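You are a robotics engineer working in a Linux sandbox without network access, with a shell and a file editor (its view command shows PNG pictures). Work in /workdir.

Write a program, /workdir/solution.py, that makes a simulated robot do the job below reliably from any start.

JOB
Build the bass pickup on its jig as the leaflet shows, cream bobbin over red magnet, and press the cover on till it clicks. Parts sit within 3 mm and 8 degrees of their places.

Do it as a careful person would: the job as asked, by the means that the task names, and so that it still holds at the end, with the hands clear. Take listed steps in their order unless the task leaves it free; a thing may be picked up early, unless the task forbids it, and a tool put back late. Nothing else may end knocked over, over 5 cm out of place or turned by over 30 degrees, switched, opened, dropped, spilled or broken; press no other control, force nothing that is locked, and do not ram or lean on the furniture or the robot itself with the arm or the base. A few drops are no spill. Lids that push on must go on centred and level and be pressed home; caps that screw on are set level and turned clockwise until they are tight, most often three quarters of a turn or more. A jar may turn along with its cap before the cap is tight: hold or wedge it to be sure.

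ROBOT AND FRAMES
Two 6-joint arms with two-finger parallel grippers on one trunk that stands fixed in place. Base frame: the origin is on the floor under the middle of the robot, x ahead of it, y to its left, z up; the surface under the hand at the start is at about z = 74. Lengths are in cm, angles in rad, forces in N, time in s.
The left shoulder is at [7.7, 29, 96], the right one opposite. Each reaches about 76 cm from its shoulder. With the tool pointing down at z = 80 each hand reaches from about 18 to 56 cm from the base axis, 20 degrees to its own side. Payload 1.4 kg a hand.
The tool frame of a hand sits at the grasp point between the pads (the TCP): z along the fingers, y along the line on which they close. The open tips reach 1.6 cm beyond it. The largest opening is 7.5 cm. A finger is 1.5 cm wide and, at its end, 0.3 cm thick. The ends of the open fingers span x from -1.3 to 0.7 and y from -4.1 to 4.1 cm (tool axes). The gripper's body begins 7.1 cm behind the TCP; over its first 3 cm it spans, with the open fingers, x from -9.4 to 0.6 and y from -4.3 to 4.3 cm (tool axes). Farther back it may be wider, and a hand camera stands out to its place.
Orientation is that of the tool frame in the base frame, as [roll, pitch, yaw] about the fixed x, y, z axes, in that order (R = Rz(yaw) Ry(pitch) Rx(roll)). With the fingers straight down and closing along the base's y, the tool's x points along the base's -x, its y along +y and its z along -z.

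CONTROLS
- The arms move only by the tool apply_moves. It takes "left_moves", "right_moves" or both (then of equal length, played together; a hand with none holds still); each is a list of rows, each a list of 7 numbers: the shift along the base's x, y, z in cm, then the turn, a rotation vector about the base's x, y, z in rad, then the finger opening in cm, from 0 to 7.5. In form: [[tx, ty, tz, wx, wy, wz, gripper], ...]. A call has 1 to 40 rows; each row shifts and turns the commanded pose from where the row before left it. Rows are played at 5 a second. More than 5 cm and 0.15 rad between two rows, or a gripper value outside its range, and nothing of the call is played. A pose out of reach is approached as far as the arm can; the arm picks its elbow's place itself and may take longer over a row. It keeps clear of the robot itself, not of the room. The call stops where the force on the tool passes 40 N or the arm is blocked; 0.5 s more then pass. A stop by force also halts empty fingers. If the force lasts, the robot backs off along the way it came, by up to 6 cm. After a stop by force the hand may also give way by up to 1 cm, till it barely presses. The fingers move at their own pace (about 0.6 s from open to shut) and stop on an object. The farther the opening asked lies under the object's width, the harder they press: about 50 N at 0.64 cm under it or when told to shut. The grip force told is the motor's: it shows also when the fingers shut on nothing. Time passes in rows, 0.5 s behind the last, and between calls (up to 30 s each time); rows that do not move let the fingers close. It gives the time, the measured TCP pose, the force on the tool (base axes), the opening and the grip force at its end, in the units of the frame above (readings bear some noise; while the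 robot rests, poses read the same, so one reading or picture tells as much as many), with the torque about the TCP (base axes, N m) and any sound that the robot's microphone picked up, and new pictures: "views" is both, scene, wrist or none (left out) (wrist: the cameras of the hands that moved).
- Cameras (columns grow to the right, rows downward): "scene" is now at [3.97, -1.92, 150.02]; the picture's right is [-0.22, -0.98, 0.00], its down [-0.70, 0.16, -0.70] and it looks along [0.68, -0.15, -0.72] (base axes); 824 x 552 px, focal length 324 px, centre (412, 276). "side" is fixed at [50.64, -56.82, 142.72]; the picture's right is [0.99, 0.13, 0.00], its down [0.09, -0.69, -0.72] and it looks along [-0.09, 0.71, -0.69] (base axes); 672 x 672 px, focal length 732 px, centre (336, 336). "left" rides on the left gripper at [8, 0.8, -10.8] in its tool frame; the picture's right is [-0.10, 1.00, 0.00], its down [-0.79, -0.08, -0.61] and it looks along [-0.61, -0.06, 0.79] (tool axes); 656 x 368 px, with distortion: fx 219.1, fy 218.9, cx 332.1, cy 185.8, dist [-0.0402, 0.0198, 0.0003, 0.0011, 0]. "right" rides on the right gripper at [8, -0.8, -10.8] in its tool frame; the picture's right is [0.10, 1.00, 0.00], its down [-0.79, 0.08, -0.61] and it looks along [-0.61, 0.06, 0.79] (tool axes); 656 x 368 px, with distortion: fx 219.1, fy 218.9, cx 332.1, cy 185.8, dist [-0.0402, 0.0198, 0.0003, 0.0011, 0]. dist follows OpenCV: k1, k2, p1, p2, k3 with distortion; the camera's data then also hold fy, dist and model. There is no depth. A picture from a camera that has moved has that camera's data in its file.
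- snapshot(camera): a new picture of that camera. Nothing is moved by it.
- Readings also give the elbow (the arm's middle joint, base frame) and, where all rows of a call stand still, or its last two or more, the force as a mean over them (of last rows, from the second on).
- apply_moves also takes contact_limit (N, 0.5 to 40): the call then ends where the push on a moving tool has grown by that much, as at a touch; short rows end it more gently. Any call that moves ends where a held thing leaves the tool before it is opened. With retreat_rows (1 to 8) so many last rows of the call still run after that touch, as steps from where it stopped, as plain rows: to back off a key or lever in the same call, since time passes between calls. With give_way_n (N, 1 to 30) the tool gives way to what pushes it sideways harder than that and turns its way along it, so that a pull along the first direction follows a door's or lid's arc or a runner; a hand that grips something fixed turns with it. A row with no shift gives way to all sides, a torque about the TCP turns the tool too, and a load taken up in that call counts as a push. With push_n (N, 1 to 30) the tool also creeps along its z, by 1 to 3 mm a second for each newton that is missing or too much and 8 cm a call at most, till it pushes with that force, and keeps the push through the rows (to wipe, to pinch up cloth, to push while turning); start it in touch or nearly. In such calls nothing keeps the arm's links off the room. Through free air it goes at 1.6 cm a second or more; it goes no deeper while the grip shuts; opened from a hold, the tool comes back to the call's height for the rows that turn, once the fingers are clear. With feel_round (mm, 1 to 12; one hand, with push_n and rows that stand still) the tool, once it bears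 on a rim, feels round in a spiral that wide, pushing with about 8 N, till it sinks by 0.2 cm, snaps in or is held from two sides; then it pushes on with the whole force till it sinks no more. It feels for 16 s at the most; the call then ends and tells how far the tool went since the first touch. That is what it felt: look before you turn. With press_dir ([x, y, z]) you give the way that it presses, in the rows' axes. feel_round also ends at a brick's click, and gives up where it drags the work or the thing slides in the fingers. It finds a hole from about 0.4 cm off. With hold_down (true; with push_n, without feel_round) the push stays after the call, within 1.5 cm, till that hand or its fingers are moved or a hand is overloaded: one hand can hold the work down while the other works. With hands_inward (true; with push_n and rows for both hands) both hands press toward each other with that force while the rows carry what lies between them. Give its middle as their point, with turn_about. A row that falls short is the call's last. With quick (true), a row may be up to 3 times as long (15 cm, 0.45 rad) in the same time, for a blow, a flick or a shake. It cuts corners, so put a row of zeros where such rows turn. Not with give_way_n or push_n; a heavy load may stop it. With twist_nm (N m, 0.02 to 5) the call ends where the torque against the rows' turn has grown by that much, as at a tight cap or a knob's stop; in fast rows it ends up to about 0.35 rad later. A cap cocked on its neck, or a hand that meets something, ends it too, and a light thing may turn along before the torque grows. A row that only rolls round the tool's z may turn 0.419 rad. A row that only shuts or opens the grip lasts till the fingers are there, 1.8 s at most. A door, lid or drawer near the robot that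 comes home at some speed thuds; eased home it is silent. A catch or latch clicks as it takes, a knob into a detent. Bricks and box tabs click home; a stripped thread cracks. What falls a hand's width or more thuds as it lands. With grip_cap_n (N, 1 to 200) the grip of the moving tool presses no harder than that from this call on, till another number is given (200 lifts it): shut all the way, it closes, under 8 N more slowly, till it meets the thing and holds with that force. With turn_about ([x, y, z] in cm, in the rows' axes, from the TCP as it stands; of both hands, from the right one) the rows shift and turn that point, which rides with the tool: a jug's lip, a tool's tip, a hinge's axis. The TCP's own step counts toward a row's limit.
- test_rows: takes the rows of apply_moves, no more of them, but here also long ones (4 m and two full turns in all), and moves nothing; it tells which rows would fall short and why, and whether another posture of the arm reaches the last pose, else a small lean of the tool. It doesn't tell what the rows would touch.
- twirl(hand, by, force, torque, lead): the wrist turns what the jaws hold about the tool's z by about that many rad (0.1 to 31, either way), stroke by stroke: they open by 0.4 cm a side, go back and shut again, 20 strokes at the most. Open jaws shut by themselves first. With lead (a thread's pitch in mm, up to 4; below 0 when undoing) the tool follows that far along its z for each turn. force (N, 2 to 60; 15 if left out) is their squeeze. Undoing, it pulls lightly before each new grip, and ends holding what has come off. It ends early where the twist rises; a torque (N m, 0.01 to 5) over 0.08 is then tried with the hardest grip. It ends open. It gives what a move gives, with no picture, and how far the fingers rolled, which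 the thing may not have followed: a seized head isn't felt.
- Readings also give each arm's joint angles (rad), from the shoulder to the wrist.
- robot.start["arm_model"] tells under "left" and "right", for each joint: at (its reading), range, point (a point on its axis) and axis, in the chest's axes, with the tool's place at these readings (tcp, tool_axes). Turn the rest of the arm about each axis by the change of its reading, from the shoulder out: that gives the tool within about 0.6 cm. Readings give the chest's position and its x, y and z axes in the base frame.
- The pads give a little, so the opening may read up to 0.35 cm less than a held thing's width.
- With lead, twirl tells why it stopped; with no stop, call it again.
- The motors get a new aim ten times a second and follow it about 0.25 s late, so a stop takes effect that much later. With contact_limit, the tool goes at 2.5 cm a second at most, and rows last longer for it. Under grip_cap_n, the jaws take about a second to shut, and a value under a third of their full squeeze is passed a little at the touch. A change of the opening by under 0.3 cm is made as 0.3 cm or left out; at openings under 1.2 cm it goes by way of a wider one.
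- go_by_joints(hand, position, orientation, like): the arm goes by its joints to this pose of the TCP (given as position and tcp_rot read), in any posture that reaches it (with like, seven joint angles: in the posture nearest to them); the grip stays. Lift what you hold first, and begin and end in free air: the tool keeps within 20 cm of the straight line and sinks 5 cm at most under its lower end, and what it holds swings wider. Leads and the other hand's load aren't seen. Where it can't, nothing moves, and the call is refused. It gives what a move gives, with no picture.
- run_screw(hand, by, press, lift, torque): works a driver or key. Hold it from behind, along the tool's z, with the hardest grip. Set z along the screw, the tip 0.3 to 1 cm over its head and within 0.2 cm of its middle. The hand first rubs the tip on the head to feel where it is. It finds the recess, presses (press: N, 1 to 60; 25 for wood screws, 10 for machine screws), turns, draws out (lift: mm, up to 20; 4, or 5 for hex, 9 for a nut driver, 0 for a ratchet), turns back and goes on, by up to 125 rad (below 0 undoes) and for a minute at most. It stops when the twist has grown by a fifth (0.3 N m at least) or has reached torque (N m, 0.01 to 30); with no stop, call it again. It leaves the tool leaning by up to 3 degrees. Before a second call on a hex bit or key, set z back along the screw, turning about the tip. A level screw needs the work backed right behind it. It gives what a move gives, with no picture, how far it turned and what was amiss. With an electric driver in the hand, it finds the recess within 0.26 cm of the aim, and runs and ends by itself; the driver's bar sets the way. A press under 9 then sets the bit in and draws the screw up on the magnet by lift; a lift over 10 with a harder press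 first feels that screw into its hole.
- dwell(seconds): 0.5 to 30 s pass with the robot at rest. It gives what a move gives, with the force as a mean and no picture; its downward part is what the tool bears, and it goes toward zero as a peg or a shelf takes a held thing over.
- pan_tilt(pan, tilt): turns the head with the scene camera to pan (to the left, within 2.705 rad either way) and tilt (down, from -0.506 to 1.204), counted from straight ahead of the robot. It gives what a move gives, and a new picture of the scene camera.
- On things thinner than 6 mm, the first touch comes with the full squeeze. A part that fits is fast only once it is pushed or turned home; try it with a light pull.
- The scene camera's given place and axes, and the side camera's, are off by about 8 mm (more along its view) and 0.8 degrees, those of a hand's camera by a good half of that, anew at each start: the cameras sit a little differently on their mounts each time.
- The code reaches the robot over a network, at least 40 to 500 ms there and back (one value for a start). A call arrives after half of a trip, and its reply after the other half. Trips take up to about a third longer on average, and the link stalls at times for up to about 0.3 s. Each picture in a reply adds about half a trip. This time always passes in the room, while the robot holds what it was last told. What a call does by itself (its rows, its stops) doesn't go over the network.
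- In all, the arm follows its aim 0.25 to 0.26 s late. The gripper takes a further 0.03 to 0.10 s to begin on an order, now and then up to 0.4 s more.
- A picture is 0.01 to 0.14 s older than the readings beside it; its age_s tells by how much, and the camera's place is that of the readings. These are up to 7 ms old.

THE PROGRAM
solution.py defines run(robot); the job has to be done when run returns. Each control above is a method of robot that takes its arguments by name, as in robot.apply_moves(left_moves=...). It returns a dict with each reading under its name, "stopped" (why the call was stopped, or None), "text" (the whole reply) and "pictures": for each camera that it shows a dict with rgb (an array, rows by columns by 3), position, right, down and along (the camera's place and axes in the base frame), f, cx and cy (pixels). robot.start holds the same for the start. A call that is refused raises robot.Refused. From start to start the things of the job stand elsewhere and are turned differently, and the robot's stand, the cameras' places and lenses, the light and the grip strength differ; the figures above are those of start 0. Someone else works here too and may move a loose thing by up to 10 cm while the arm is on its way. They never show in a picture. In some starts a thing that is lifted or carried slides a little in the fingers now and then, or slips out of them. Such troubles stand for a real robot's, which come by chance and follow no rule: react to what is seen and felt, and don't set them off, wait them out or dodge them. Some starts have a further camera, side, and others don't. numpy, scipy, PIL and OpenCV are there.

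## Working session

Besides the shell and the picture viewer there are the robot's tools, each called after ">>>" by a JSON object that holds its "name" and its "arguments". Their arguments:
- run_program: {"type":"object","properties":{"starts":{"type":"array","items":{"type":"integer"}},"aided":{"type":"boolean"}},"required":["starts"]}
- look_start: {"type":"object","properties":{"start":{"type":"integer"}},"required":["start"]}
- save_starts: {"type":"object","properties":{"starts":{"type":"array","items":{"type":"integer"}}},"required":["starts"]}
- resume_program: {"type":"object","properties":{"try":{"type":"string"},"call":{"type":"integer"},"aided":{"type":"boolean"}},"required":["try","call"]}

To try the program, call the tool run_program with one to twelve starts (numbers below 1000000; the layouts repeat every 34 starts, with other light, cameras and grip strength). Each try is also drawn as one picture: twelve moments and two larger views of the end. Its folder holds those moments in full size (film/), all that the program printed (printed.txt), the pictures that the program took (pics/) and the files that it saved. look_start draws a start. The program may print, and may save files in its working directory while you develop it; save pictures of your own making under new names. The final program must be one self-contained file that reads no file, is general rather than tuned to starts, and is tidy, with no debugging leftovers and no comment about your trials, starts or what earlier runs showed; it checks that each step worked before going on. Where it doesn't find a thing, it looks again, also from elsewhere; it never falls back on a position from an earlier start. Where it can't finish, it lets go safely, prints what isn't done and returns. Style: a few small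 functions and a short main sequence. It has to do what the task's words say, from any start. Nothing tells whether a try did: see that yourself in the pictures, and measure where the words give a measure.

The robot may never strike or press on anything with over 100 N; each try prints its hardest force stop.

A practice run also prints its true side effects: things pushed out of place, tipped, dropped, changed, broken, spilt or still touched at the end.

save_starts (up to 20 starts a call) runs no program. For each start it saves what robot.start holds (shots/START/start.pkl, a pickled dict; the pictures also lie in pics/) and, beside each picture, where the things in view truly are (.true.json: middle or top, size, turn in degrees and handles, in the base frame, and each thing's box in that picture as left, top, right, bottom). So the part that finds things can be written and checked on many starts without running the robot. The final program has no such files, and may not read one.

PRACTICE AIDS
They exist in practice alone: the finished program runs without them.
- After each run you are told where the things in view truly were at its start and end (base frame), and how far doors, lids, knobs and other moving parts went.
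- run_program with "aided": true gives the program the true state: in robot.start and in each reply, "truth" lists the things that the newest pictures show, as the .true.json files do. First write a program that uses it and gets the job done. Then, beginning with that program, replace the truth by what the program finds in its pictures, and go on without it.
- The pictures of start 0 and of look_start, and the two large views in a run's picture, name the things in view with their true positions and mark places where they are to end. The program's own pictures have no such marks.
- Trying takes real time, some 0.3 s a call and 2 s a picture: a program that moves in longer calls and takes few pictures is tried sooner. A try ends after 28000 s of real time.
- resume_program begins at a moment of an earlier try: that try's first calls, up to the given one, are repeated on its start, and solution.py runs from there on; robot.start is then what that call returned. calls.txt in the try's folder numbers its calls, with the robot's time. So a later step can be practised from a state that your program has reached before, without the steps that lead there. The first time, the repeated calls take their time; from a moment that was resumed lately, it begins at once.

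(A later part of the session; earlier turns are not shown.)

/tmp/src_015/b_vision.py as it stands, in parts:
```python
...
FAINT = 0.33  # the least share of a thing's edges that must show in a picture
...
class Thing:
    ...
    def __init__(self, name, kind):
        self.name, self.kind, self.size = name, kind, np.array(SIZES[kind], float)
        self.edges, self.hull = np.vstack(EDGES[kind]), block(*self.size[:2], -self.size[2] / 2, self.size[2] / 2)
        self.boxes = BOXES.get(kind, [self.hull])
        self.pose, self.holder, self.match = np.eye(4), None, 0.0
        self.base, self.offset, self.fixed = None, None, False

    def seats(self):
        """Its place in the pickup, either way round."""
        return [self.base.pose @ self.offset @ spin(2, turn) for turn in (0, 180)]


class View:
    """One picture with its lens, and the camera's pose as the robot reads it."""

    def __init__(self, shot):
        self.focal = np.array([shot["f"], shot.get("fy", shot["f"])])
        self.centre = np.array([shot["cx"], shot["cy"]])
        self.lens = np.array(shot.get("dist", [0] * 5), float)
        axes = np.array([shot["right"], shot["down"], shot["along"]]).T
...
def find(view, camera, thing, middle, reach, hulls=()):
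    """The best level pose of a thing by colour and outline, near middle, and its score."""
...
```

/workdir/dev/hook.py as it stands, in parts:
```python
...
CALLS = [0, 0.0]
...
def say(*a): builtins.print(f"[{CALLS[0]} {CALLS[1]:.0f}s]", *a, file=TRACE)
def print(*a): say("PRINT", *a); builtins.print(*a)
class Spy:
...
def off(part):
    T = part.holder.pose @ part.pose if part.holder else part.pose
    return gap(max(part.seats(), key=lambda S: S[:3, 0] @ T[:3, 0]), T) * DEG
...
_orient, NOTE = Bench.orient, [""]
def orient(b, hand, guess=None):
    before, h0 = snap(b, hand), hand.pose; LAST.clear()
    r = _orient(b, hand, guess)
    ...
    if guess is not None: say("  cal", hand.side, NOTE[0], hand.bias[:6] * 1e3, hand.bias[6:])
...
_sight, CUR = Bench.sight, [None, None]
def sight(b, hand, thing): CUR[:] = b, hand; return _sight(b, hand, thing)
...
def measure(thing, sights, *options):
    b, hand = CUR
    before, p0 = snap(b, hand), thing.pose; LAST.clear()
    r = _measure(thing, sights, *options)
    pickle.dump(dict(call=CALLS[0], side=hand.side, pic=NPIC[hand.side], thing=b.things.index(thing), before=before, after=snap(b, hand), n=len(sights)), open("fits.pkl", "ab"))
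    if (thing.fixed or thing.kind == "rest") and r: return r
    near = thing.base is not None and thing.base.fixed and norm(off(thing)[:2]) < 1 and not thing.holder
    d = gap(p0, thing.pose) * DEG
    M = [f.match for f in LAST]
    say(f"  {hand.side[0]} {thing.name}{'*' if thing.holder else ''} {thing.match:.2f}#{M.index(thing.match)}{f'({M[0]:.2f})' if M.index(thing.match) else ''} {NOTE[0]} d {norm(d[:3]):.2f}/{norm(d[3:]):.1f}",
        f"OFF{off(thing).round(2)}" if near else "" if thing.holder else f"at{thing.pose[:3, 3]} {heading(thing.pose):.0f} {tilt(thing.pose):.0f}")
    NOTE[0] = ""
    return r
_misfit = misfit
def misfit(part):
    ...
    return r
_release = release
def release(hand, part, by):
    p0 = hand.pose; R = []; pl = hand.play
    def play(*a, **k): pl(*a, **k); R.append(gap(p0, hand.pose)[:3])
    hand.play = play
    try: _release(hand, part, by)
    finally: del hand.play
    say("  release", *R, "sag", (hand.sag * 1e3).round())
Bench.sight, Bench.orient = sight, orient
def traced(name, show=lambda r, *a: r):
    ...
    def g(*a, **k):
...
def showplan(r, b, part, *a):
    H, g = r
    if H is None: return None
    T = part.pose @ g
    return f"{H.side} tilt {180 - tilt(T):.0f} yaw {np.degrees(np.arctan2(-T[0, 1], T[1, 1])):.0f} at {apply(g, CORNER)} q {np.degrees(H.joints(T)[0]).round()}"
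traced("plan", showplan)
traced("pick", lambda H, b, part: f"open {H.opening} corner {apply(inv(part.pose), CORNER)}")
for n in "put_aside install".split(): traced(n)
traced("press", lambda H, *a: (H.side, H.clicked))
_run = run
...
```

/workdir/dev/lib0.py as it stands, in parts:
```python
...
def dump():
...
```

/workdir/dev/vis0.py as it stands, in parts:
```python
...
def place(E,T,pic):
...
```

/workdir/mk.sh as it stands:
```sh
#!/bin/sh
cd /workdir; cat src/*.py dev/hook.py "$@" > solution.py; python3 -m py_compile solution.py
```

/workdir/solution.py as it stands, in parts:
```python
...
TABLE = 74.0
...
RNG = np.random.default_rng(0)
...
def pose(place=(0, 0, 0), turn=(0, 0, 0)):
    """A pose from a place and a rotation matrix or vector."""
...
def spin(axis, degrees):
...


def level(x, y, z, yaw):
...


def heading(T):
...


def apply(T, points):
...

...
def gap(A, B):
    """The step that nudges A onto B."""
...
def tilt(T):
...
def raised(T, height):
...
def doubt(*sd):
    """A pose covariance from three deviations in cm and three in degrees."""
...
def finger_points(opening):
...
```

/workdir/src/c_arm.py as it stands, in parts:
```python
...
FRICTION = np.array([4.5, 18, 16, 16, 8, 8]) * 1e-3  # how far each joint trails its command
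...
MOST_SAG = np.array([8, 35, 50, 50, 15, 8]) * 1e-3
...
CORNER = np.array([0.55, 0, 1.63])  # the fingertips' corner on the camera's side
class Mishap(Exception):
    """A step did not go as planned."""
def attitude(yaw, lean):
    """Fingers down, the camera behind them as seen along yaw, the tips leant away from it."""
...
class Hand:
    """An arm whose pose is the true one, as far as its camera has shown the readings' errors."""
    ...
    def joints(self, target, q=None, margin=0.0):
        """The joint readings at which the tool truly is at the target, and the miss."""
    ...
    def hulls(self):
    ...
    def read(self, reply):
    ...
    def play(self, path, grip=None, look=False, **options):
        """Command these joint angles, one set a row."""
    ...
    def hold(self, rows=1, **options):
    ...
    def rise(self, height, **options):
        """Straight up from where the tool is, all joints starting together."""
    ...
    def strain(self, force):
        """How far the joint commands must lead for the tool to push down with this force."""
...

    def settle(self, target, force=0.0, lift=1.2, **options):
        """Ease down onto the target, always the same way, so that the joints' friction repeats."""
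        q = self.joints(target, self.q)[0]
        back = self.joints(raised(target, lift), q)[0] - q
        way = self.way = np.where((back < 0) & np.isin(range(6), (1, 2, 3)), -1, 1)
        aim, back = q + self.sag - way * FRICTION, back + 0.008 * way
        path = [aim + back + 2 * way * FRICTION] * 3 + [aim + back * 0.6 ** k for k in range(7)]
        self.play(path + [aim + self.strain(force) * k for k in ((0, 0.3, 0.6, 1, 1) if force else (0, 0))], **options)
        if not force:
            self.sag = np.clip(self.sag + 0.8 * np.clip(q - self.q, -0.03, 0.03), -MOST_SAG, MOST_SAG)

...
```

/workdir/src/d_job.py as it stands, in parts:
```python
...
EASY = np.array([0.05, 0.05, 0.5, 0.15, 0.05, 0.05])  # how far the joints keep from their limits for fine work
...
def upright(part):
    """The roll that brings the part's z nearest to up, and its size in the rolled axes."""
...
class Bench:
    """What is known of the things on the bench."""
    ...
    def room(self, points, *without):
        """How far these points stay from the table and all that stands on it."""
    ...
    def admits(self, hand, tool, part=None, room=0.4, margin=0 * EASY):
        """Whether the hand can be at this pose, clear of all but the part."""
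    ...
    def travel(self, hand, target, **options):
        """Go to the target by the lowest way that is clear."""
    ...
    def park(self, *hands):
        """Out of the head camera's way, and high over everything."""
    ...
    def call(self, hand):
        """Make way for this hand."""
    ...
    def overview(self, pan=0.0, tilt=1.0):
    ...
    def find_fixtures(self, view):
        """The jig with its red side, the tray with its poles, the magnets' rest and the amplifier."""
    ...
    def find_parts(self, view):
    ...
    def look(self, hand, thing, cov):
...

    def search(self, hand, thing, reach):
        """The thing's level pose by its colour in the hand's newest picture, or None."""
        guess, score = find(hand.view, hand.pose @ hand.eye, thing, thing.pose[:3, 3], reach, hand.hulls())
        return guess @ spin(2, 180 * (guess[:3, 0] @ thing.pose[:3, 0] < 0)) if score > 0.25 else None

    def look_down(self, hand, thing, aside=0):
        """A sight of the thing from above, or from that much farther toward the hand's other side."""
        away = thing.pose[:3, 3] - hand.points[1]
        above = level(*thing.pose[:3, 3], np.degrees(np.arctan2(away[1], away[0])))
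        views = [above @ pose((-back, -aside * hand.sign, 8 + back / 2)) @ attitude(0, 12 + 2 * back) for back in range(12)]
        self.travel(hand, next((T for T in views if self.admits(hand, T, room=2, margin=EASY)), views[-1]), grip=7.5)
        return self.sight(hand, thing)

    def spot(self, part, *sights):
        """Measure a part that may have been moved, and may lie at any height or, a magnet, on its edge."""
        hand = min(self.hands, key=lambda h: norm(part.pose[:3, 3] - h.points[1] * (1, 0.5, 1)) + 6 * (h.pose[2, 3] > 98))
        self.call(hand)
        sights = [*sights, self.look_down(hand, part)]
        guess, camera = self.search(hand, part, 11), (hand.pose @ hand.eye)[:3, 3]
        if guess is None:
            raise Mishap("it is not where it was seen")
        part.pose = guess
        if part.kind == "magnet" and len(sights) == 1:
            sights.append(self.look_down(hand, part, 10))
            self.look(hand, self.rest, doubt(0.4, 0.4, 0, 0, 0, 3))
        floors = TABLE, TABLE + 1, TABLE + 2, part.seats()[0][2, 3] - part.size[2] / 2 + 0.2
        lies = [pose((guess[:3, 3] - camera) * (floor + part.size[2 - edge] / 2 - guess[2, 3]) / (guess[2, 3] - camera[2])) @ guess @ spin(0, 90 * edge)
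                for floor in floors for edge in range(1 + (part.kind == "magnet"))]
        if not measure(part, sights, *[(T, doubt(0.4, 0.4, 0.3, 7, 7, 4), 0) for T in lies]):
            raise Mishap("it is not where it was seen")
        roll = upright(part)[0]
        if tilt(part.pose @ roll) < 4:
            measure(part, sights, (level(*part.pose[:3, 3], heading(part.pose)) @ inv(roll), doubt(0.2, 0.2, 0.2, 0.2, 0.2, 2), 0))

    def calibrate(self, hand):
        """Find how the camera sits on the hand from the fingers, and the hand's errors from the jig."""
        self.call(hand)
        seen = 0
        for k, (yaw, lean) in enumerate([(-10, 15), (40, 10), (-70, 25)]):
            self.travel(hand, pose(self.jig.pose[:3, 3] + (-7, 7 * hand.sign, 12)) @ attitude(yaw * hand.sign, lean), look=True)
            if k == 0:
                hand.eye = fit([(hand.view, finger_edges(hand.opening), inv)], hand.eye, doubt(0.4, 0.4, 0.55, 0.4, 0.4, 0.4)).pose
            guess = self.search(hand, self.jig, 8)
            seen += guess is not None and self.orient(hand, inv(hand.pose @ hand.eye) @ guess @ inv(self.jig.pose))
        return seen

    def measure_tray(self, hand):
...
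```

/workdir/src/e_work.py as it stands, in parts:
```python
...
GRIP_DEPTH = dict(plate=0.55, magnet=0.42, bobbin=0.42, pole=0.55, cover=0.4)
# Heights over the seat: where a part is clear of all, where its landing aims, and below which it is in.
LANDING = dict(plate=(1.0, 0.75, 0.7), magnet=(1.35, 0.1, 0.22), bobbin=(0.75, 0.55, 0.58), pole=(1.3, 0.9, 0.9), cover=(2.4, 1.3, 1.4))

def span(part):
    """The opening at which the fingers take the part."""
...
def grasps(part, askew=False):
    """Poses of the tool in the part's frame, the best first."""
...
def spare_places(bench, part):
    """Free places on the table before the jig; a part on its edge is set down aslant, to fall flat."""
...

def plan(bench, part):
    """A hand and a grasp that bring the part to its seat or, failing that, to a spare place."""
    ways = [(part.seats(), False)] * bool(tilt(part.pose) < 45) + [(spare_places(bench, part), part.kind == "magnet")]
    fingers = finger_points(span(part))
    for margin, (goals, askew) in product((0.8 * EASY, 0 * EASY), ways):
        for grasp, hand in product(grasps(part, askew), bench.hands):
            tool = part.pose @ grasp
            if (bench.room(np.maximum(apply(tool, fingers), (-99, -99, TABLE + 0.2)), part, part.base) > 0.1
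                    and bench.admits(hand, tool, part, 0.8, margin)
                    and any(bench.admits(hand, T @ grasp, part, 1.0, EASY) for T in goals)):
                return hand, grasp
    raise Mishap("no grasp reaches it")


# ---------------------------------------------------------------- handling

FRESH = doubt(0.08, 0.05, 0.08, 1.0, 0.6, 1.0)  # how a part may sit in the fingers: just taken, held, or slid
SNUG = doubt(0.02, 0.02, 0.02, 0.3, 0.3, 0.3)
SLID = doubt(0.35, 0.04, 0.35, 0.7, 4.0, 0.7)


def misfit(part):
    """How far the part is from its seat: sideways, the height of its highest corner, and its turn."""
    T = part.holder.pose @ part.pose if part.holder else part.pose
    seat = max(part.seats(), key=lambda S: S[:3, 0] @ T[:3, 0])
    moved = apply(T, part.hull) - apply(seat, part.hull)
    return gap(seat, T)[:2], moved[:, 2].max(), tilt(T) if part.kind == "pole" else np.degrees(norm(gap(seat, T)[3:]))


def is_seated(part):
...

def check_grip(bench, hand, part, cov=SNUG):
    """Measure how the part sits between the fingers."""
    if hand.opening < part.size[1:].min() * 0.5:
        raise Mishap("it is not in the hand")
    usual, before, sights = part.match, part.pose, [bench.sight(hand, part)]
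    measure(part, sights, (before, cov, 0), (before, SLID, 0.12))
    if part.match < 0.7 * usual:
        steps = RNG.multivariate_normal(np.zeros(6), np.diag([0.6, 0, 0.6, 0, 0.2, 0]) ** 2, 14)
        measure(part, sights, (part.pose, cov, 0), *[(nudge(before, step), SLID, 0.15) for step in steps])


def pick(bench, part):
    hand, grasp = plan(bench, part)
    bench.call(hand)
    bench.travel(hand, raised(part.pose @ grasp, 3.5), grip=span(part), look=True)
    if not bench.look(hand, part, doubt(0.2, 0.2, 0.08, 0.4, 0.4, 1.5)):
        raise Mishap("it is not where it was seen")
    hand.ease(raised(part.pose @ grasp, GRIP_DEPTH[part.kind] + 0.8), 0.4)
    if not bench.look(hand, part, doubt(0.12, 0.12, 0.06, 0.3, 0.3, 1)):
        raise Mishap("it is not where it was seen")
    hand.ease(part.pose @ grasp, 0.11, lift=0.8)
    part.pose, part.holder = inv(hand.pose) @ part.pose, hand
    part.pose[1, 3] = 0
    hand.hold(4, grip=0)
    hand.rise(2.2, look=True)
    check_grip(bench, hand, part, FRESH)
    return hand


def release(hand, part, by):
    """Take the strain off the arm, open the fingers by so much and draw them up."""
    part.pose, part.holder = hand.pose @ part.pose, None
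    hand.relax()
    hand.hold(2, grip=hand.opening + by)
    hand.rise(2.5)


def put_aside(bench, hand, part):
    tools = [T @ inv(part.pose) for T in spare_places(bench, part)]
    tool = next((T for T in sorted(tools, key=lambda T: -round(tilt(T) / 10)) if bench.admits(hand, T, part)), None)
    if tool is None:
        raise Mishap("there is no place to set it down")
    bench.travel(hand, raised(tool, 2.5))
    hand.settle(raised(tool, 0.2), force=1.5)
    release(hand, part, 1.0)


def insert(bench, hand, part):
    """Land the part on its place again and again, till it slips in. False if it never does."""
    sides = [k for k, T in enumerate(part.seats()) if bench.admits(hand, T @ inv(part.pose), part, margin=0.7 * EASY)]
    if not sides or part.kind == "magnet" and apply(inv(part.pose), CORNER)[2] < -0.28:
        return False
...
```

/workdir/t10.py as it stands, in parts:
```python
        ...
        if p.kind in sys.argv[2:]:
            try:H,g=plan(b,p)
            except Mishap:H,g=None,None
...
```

```bash
cd /workdir && cp -r src /tmp/src_017 && python3 - <<'E'
def sub(f,a,b,n=1):
    s=open(f).read();assert s.count(a)>=1,(f,a);open(f,'w').write(s.replace(a,b) if n==0 else s.replace(a,b,n))
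def between(f,a,b,new):
    s=open(f).read();i=s.index(a);j=s.index(b,i) if b else len(s);open(f,'w').write(s[:i]+new+s[j:])
V,A,D,W='src/b_vision.py','src/c_arm.py','src/d_job.py','src/e_work.py'
sub(V,"""        self.base, self.offset, self.fixed = None, None, False
""","""        self.base, self.offset, self.fixed, self.taken = None, None, False, False
""")
sub(V,"""        return [self.base.pose @ self.offset @ spin(2, turn) for turn in (0, 180)]
""","""        return [self.base.pose @ self.offset @ spin(2, turn) for turn in (0, 180)]

    def misfit(self):
        \"\"\"The step from its seat to where it is, and how far each of its corners is from its place.\"\"\"
        T = self.holder.pose @ self.pose if self.holder else self.pose
        seat = max(self.seats(), key=lambda S: S[:3, 0] @ T[:3, 0])
        if self.kind == "pole":
            seat = level(*seat[:3, 3], heading(T))
        return gap(seat, T), apply(inv(seat) @ T, self.hull) - self.hull
""")
between(A,"    def settle(self",None,'''    def settle(self, target, lift=1.2, **options):
        """Come down onto the target in free air, always the same way, so that the joints' friction repeats."""
        q = self.joints(target, self.q)[0]
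        back = self.joints(raised(target, lift), q)[0] - q
        self.way = np.where((back < 0) & np.isin(range(6), (1, 2, 3)), -1, 1)
        aim, back = q + self.sag - self.way * FRICTION, back + 0.008 * self.way
        self.play([aim + back + 2 * self.way * FRICTION] * 3 + [aim + back * 0.6 ** k for k in range(7)] + [aim] * 2, **options)
        self.sag = np.clip(self.sag + 0.8 * np.clip(q - self.q, -0.03, 0.03), -MOST_SAG, MOST_SAG)

    def ease(self, target, within, **options):
        """Settle on the target again and again, till the tool is about that near to it."""
        for tolerance in within * np.array([1, 1, 1.2, 1.5, 2, 3]):
            self.settle(target, **options)
            if norm(gap(target, self.pose)[:3] * (0.6, 0.6, 1)) < tolerance:
                return
        raise Mishap("the hand does not get where it should")

    def sink(self, depth, force, **options):
        """After settling, go on straight down by that much, and then push with that force."""
        down = self.joints(raised(self.pose, -depth), self.q)[0] - self.q
        path = [self.command + down * k for k in np.linspace(0, 1, 3 + int(3 * depth))[1:]]
        self.play(path + [path[-1] + self.strain(force) * k for k in (0, 0.3, 0.6, 1, 1)], **options)

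    def relax(self):
        """After sinking, stop pushing but stay there."""
        self.play(np.linspace(self.command, self.q + self.sag - self.way * FRICTION, 4)[1:])
''')
between(D,"    def search(self","    def look_down",'''    def clutter(self, camera, part):
        """The hulls, in the camera's frame, of what could be taken for the part."""
        return [apply(inv(camera) @ t.pose, 1.1 * t.hull) for t in self.parts
                if t is not part and not t.holder and (t.fixed or t.match > FAINT) and t.kind in ("bobbin", "cover") and not (t.fixed and part.kind == "cover")]

    def search(self, hand, thing, reach):
        """The thing's level pose by its colour in the hand's newest picture, or None."""
        camera = hand.pose @ hand.eye
        guess, score = find(hand.view, camera, thing, thing.pose[:3, 3], reach, hand.hulls())
        return guess @ spin(2, 180 * (guess[:3, 0] @ thing.pose[:3, 0] < 0)) if score > 0.25 else None

''')
between(D,"    def clutter(self","    def search",'')
between(D,"    def spot(self","    def calibrate",'''    def spot(self, part):
        """Measure a part that may have been moved, and may lie at any height or, a magnet, on its edge. False if it isn't there."""
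        hand = min(self.hands, key=lambda h: norm(part.pose[:3, 3] - h.points[1] * (1, 0.5, 1)) + 9 * (h.pose[2, 3] > 98))
        self.call(hand)
        sights = [self.sight(hand, part)] if norm(hand.pose[:3, 3] - part.pose[:3, 3]) < 6 and part.kind != "cover" else []
        sights.append(self.look_down(hand, part))
        guess, camera, seat = self.search(hand, part, 11), (hand.pose @ hand.eye)[:3, 3], part.seats()[0]
        if guess is None:
            return False
        part.pose = guess
        if part.kind == "magnet" and len(sights) == 1:
            sights.append(self.look_down(hand, part, 10))
            self.look(hand, self.rest, doubt(0.4, 0.4, 0, 0, 0, 3))
        heights = [floor + part.size[2] / 2 for floor in (TABLE, TABLE + 1, TABLE + 2)] + [seat[2, 3] + 0.2]
        lies = [pose((guess[:3, 3] - camera) * (height + 0.3 * edge - guess[2, 3]) / (guess[2, 3] - camera[2])) @ guess @ spin(0, 90 * edge)
                for height in heights for edge in range(1 + (part.kind == "magnet"))]
        options = [(T, doubt(0.4, 0.4, 0.3, 7, 7, 4), 0) for T in lies]
        if norm(lies[-1][:2, 3] - seat[:2, 3]) < 1.5:
            options.append((seat, doubt(0.1, 0.1, 0.03, 0.1, 0.1, 0.7), -0.1))
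        if not measure(part, sights, *options):
            return False
        roll = upright(part)[0]
        if 0.5 < tilt(part.pose @ roll) < 4:
            measure(part, sights, (level(*part.pose[:3, 3], heading(part.pose)) @ inv(roll), doubt(0.2, 0.2, 0.2, 0.2, 0.2, 2), 0))
        return True

    def locate(self, part):
        """Look for the part where it was last seen, then all over the bench, and on the jig."""
        if self.spot(part):
            return
        for pan in (0, 0.35, -0.35):
            self.find_parts(self.overview(pan))
            if self.spot(part):
                return
        part.pose = part.seats()[0]
        if not self.spot(part):
            raise Mishap("it is nowhere to be seen")

''')
sub(W,"""# Heights over the seat: where a part is clear of all, where its landing aims, and below which it is in.
LANDING = dict(plate=(1.0, 0.75, 0.7), magnet=(1.35, 0.1, 0.22), bobbin=(0.75, 0.55, 0.58), pole=(1.3, 0.9, 0.9), cover=(2.4, 1.3, 1.4))""",
"""# Heights over the seat: where a part hovers clear of all, where its landing aims, and below which it is in.
LANDING = dict(plate=(1.25, 0.65, 0.7), magnet=(1.55, 0.1, 0.22), bobbin=(1.15, 0.5, 0.58), pole=(1.6, 0.85, 0.9), cover=(2.6, 1.3, 1.4))""")
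between(W,"def plan(bench","# ---------------------------------------------------------------- handling",'''def plan(bench, part):
    """A hand and a grasp that bring the part to its seat or, failing that, to a spare place.

    A magnet always goes by way of a spare place, where the hand sees it and the jig together.
    """
    hands, magnet = bench.hands[::-1], part.kind == "magnet"
    ways = [(spare_places(bench, part), magnet, hands)]
    if tilt(part.pose) < 45 and (part.taken or not magnet):
        ways.insert(0, (part.seats(), False, hands[:2 - magnet]))
    fingers = finger_points(span(part))
    for margin, (goals, askew, hands) in product((0.8 * EASY, 0 * EASY), ways):
        for grasp, hand in product(grasps(part, askew), hands):
            tool = part.pose @ grasp
            if (bench.room(np.maximum(apply(tool, fingers), (-99, -99, TABLE + 0.2)), part, part.base) > 0.1
                    and bench.admits(hand, tool, part, 0.8, margin)
                    and any(bench.admits(hand, T @ grasp, part, 1.0, EASY) for T in goals)):
                return hand, grasp, goals is not ways[-1][0]
    raise Mishap("no grasp reaches it")


''')
between(W,"def misfit(part","def check_grip",'''def is_seated(part, strict):
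    """Strictly, a magnet must lie well between its ribs; the cover is seated here before it is pressed."""
    step, corners = part.misfit()
    if strict and part.kind == "magnet" and abs(corners[:, 1]).max() > 0.135:
        return False
    return norm(step[:2]) < 0.26 and abs(corners[:, 2].max()) < (0.5 if part.kind == "cover" else 0.2) and norm(step[3:]) < 0.09


''')
between(W,"def pick(bench",None,'''def pick(bench, part):
    """Take the part. True if the grasp is one that reaches its seat."""
    hand, grasp, direct = plan(bench, part)
    bench.call(hand)
    bench.travel(hand, raised(part.pose @ grasp, 3.5), grip=span(part), look=True)
    if not bench.look(hand, part, doubt(0.2, 0.2, 0.08, 0.4, 0.4, 1.5)):
        raise Mishap("it is not where it was seen")
    hand.ease(raised(part.pose @ grasp, GRIP_DEPTH[part.kind] + 0.8), 0.4)
    if not bench.look(hand, part, doubt(0.12, 0.12, 0.06, 0.3, 0.3, 1)):
        raise Mishap("it is not where it was seen")
    hand.ease(part.pose @ grasp, 0.11, lift=0.8)
    part.pose, part.holder, part.taken = inv(hand.pose) @ part.pose, hand, True
    part.pose[1, 3] = 0
    hand.hold(4, grip=0)
    hand.rise(2.2, look=True)
    check_grip(bench, hand, part, FRESH)
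    return direct


def release(hand, part):
    """Take the strain off the arm, open the fingers a little and draw them up."""
    part.pose, part.holder = hand.pose @ part.pose, None
    hand.relax()
    hand.hold(2, grip=hand.opening + (0.65 if part.kind == "pole" else 0.9))
    hand.rise(2.5)


def put_aside(bench, hand, part):
    """Set the part down on the table, level if the hand can."""
    places = sorted(spare_places(bench, part), key=lambda T: -round(tilt(T @ inv(part.pose)) / 10))
    tools = (raised(T, abs(np.radians(pitch)) * part.size[0] / 2) @ spin(1, pitch) @ inv(part.pose)
             for pitch in (0, 10, -10, 20, -20, 35, -35) for T in places)
    tool = next((T for T in tools if bench.admits(hand, T, part)), None)
    if tool is None:
        raise Mishap("there is no place to set it down")
    bench.travel(hand, raised(tool, 2.5))
    hand.settle(raised(tool, 0.8))
    hand.sink(hand.pose[2, 3] - tool[2, 3] - 0.1, 1.5)
    release(hand, part)


def insert(bench, hand, part):
    """Land the part on its place again and again, till it slips in. False if it never does."""
    sides = [k for k, T in enumerate(part.seats()) if bench.admits(hand, T @ inv(part.pose), part, margin=0.7 * EASY)]
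    if not sides or part.kind == "magnet" and apply(inv(part.pose), CORNER)[2] < -0.25:
        return False

    def aim(height, aside=(0, 0)):
        return pose((*aside, height)) @ part.seats()[sides[0]] @ inv(part.pose)

    hover, low, home = LANDING[part.kind]
    bench.travel(hand, aim(hover + 1.5), look=True)
    check_grip(bench, hand, part)
    hand.settle(aim(hover + 0.6))
    lead = np.zeros(2)
    for attempt in range(10):
        aside = lead + RNG.normal(0, 0.018 * attempt, 2)
        for tolerance in (0.06, 0.07, 0.09, 0.12, 0.2):
            hand.settle(aim(hover, aside), look=True)
            check_grip(bench, hand, part)
            if norm(part.misfit()[0][:2] - aside) < tolerance:
                break
        hand.sink(max(part.misfit()[0][2] - low, 0.2), 2, look=True)
        bench.orient(hand)
        step, corners = part.misfit()
        if corners[:, 2].max() < home + 0.25:
            if corners[:, 2].max() < home and norm(step[:2]) < 0.25 and (part.kind != "magnet" or abs(corners[:, 1]).max() < 0.1):
                return True
            lead = np.clip(lead - 0.5 * step[:2], -0.2, 0.2)
        elif part.base is not bench.jig:
            bench.look(hand, part.base, doubt(0.02, 0.02, 0, 0, 0, 0.2))
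    hand.rise(2)
    return False


def press(bench, part, force, along=0.0):
    """Push on the part's top with the shut fingertips, harder and harder up to that force. True at a click."""
    top = part.pose @ pose((along, 0, part.size[2] / 2 + 0.1))
    hands = sorted(bench.hands, key=lambda hand: hand.pose[2, 3])
    tools = ((hand, top @ attitude(yaw, lean) @ pose(-CORNER)) for hand, lean, yaw in product(hands, range(20, 45, 4), (90, -90)))
    hand, tool = next((way for way in tools if bench.admits(*way, part, margin=EASY)), (None, None))
    if hand is None:
        raise Mishap("it can't be reached to be pressed")
    bench.call(hand)
    bench.travel(hand, raised(tool, 2.5), grip=0, look=True)
    bench.orient(hand)
    hand.ease(raised(tool, 0.8), 0.15)
    hand.clicked = False
    hand.sink(0.8, 2)
    for _ in range(2, force, 2):
        hand.play([hand.command + hand.strain(2)] * 2)
        if hand.clicked:
            break
    hand.relax()
    hand.rise(2.5)
    return hand.clicked


def check_pole(bench, pole):
    """Measure how a pole stands that has been let go over its hole."""
    hand, seat, cov = min(bench.hands, key=lambda hand: hand.pose[2, 3]), pole.seats()[0], doubt(0.06, 0.06, 0.2, 1, 1, 0)
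    if norm(hand.pose[:3, 3] - seat[:3, 3]) > 6:
        bench.look_down(hand, pole)
    if not measure(pole, [bench.sight(hand, pole)], (seat, cov, 0), (raised(seat, 0.5), cov, 0.05), (raised(seat, 1), cov, 0.05)):
        raise Mishap("it is not in its hole")


def fasten(part):
    """From now on the part is a landmark."""
    seat = part.seats()[0]
    yaw = heading(seat) + (heading(part.pose) - heading(seat) + 90) % 180 - 90
    part.pose, part.fixed = level(*part.pose[:2, 3], seat[2, 3], yaw), True


def get_clear(bench, part):
    """After a mishap: note if the part has left the hand, and lift the hands."""
    if part.holder and part.holder.opening < 0.3:
        part.pose, part.holder = level(*part.holder.pose[:2, 3], TABLE + part.size[2] / 2, 0), None
    for hand in bench.hands:
        if hand.pose[2, 3] < TABLE + 8:
            hand.rise(3)


def install(bench, part):
    """Bring the part to its seat, in as many tries as it takes."""
    trouble = pressed = direct = False
    for attempt in range(12):
        try:
            if trouble:
                get_clear(bench, part)
            trouble = False
            if not part.holder:
                if part.kind != "pole":
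                    bench.locate(part)
                elif norm(part.misfit()[0][:2]) < 0.5:
                    check_pole(bench, part)
                if is_seated(part, attempt < 5):
                    fasten(part)
                    return True
                pressed = not pressed and part.kind != "magnet" and norm(part.misfit()[0][:2]) < 0.26
                if pressed:
                    press(bench, part, 6)
                    continue
                direct = pick(bench, part)
            if direct and insert(bench, part.holder, part):
                release(part.holder, part)
            else:
                put_aside(bench, part.holder, part)
        except Mishap as mishap:
            print(f"{part.name}: {mishap}")
            trouble = True
    return False


def run(robot):
    bench = Bench(robot)
    view = bench.overview()
    bench.find_fixtures(view)
    bench.find_parts(view)
    for hand in bench.hands[::-1]:
        bench.calibrate(hand)
        if hand.side == "right":
            bench.measure_tray(hand)
    for part in bench.parts:
        if not install(bench, part):
            break
    else:
        for along in (0, 2, -2):
            if press(bench, part, 28, along):
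                break
    bench.park(*bench.hands)
''')
H='dev/hook.py'
between(H,"_misfit = misfit","_release = release",'''_sink, _settle = Hand.sink, Hand.settle
HELD, RES = [None], []
def settle(H, target, *a, **k):
    _settle(H, target, *a, **k); g = gap(target, H.pose); RES.append(f"{norm(g[:2]):.2f}/{g[2]:.2f}")
    pickle.dump(dict(call=CALLS[0], side=H.side, g=g, q=H.q, sag=H.sag, way=H.way, cmd=H.command), open("settle.pkl", "ab"))
def sink(H, depth, force, **k):
    b = CUR[0]; part = next((t for t in b.parts if t.holder is H), None)
    o = part and off(part)
    _sink(H, depth, force, **k)
    if k.get("look"): LANDED[:] = [(part, o)]
LANDED = []
def orient2(b, hand, guess=None):
    r = orient(b, hand, guess)
    if LANDED:
        part, o = LANDED.pop()
        say(f"  LAND {NOTE[0]} {' '.join(RES[-4:])} from {o[:3].round(2)} to {off(part).round(2)} F{hand.reply[hand.side + '_wrist_force'][2]}"); NOTE[0] = ""; RES.clear()
    return r
Hand.sink, Hand.settle = sink, settle
''')
sub(H,"def release(hand, part, by):","def release(hand, part):");sub(H,"_release(hand, part, by)","_release(hand, part)")
sub(H,"Bench.sight, Bench.orient = sight, orient","Bench.sight, Bench.orient = sight, orient2")
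sub(H,"    H, g = r\n","    H, g, direct = r\n");sub(H,'return f"{H.side} tilt','return f"{H.side} {direct} tilt')
sub(H,'lambda H, b, part: f"open {H.opening}','lambda r, b, part: f"open {part.holder.opening}')
sub(H,'traced("press", lambda H, *a: (H.side, H.clicked))','traced("press", lambda r, b, *a: (r, [h.reply[h.side + "_wrist_force"] for h in b.hands][0]))')
sub(H,'''    if (thing.fixed or thing.kind == "rest") and r: return r
''','''    if (thing.fixed or thing.kind == "rest") and r: return r
    if thing.holder and thing.match > 0.45 and norm(gap(p0, thing.pose)[:3]) < 0.04 and norm(gap(p0, thing.pose)[3:]) < 0.02: return r
''')
sub('t10.py',"try:H,g=plan(b,p)","try:H,g,_=plan(b,p)")
E
./mk.sh && python3 -m pyflakes solution.py 2>/dev/null | head; python3 t10.py 0 magnet | head -8
```

```text
0  red l15/-1.8/94* blu l30/0.0/-84* 1
2  red l30/1.2/85 blu l30/0.0/-92* 0
4  red l15/0.0/91* blu l30/0.0/-89* 0
6  red l10/0.0/-86* blu l30/0.0/-92* 1
8  red l20/0.0/90* blu l30/0.0/-90* 0
10  red l15/-1.2/92* blu l25/0.0/-99* 1
12  red l10/0.0/94* blu l30/0.0/-93* 1
14  red l15/0.0/91* blu l30/0.0/-89* 1Traceback (most recent call last):
  File "/workdir/t10.py", line 32, in <module>
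    print(n,s,round(time.time()-t0),flush=True)
    ~~~~~^^^^^^^^^^^^^^^^^^^^^^^^^^^^^^^^^^^^^^
BrokenPipeError: [Errno 32] Broken pipe
Exception ignored on flushing sys.stdout:
BrokenPipeError: [Errno 32] Broken pipe
```

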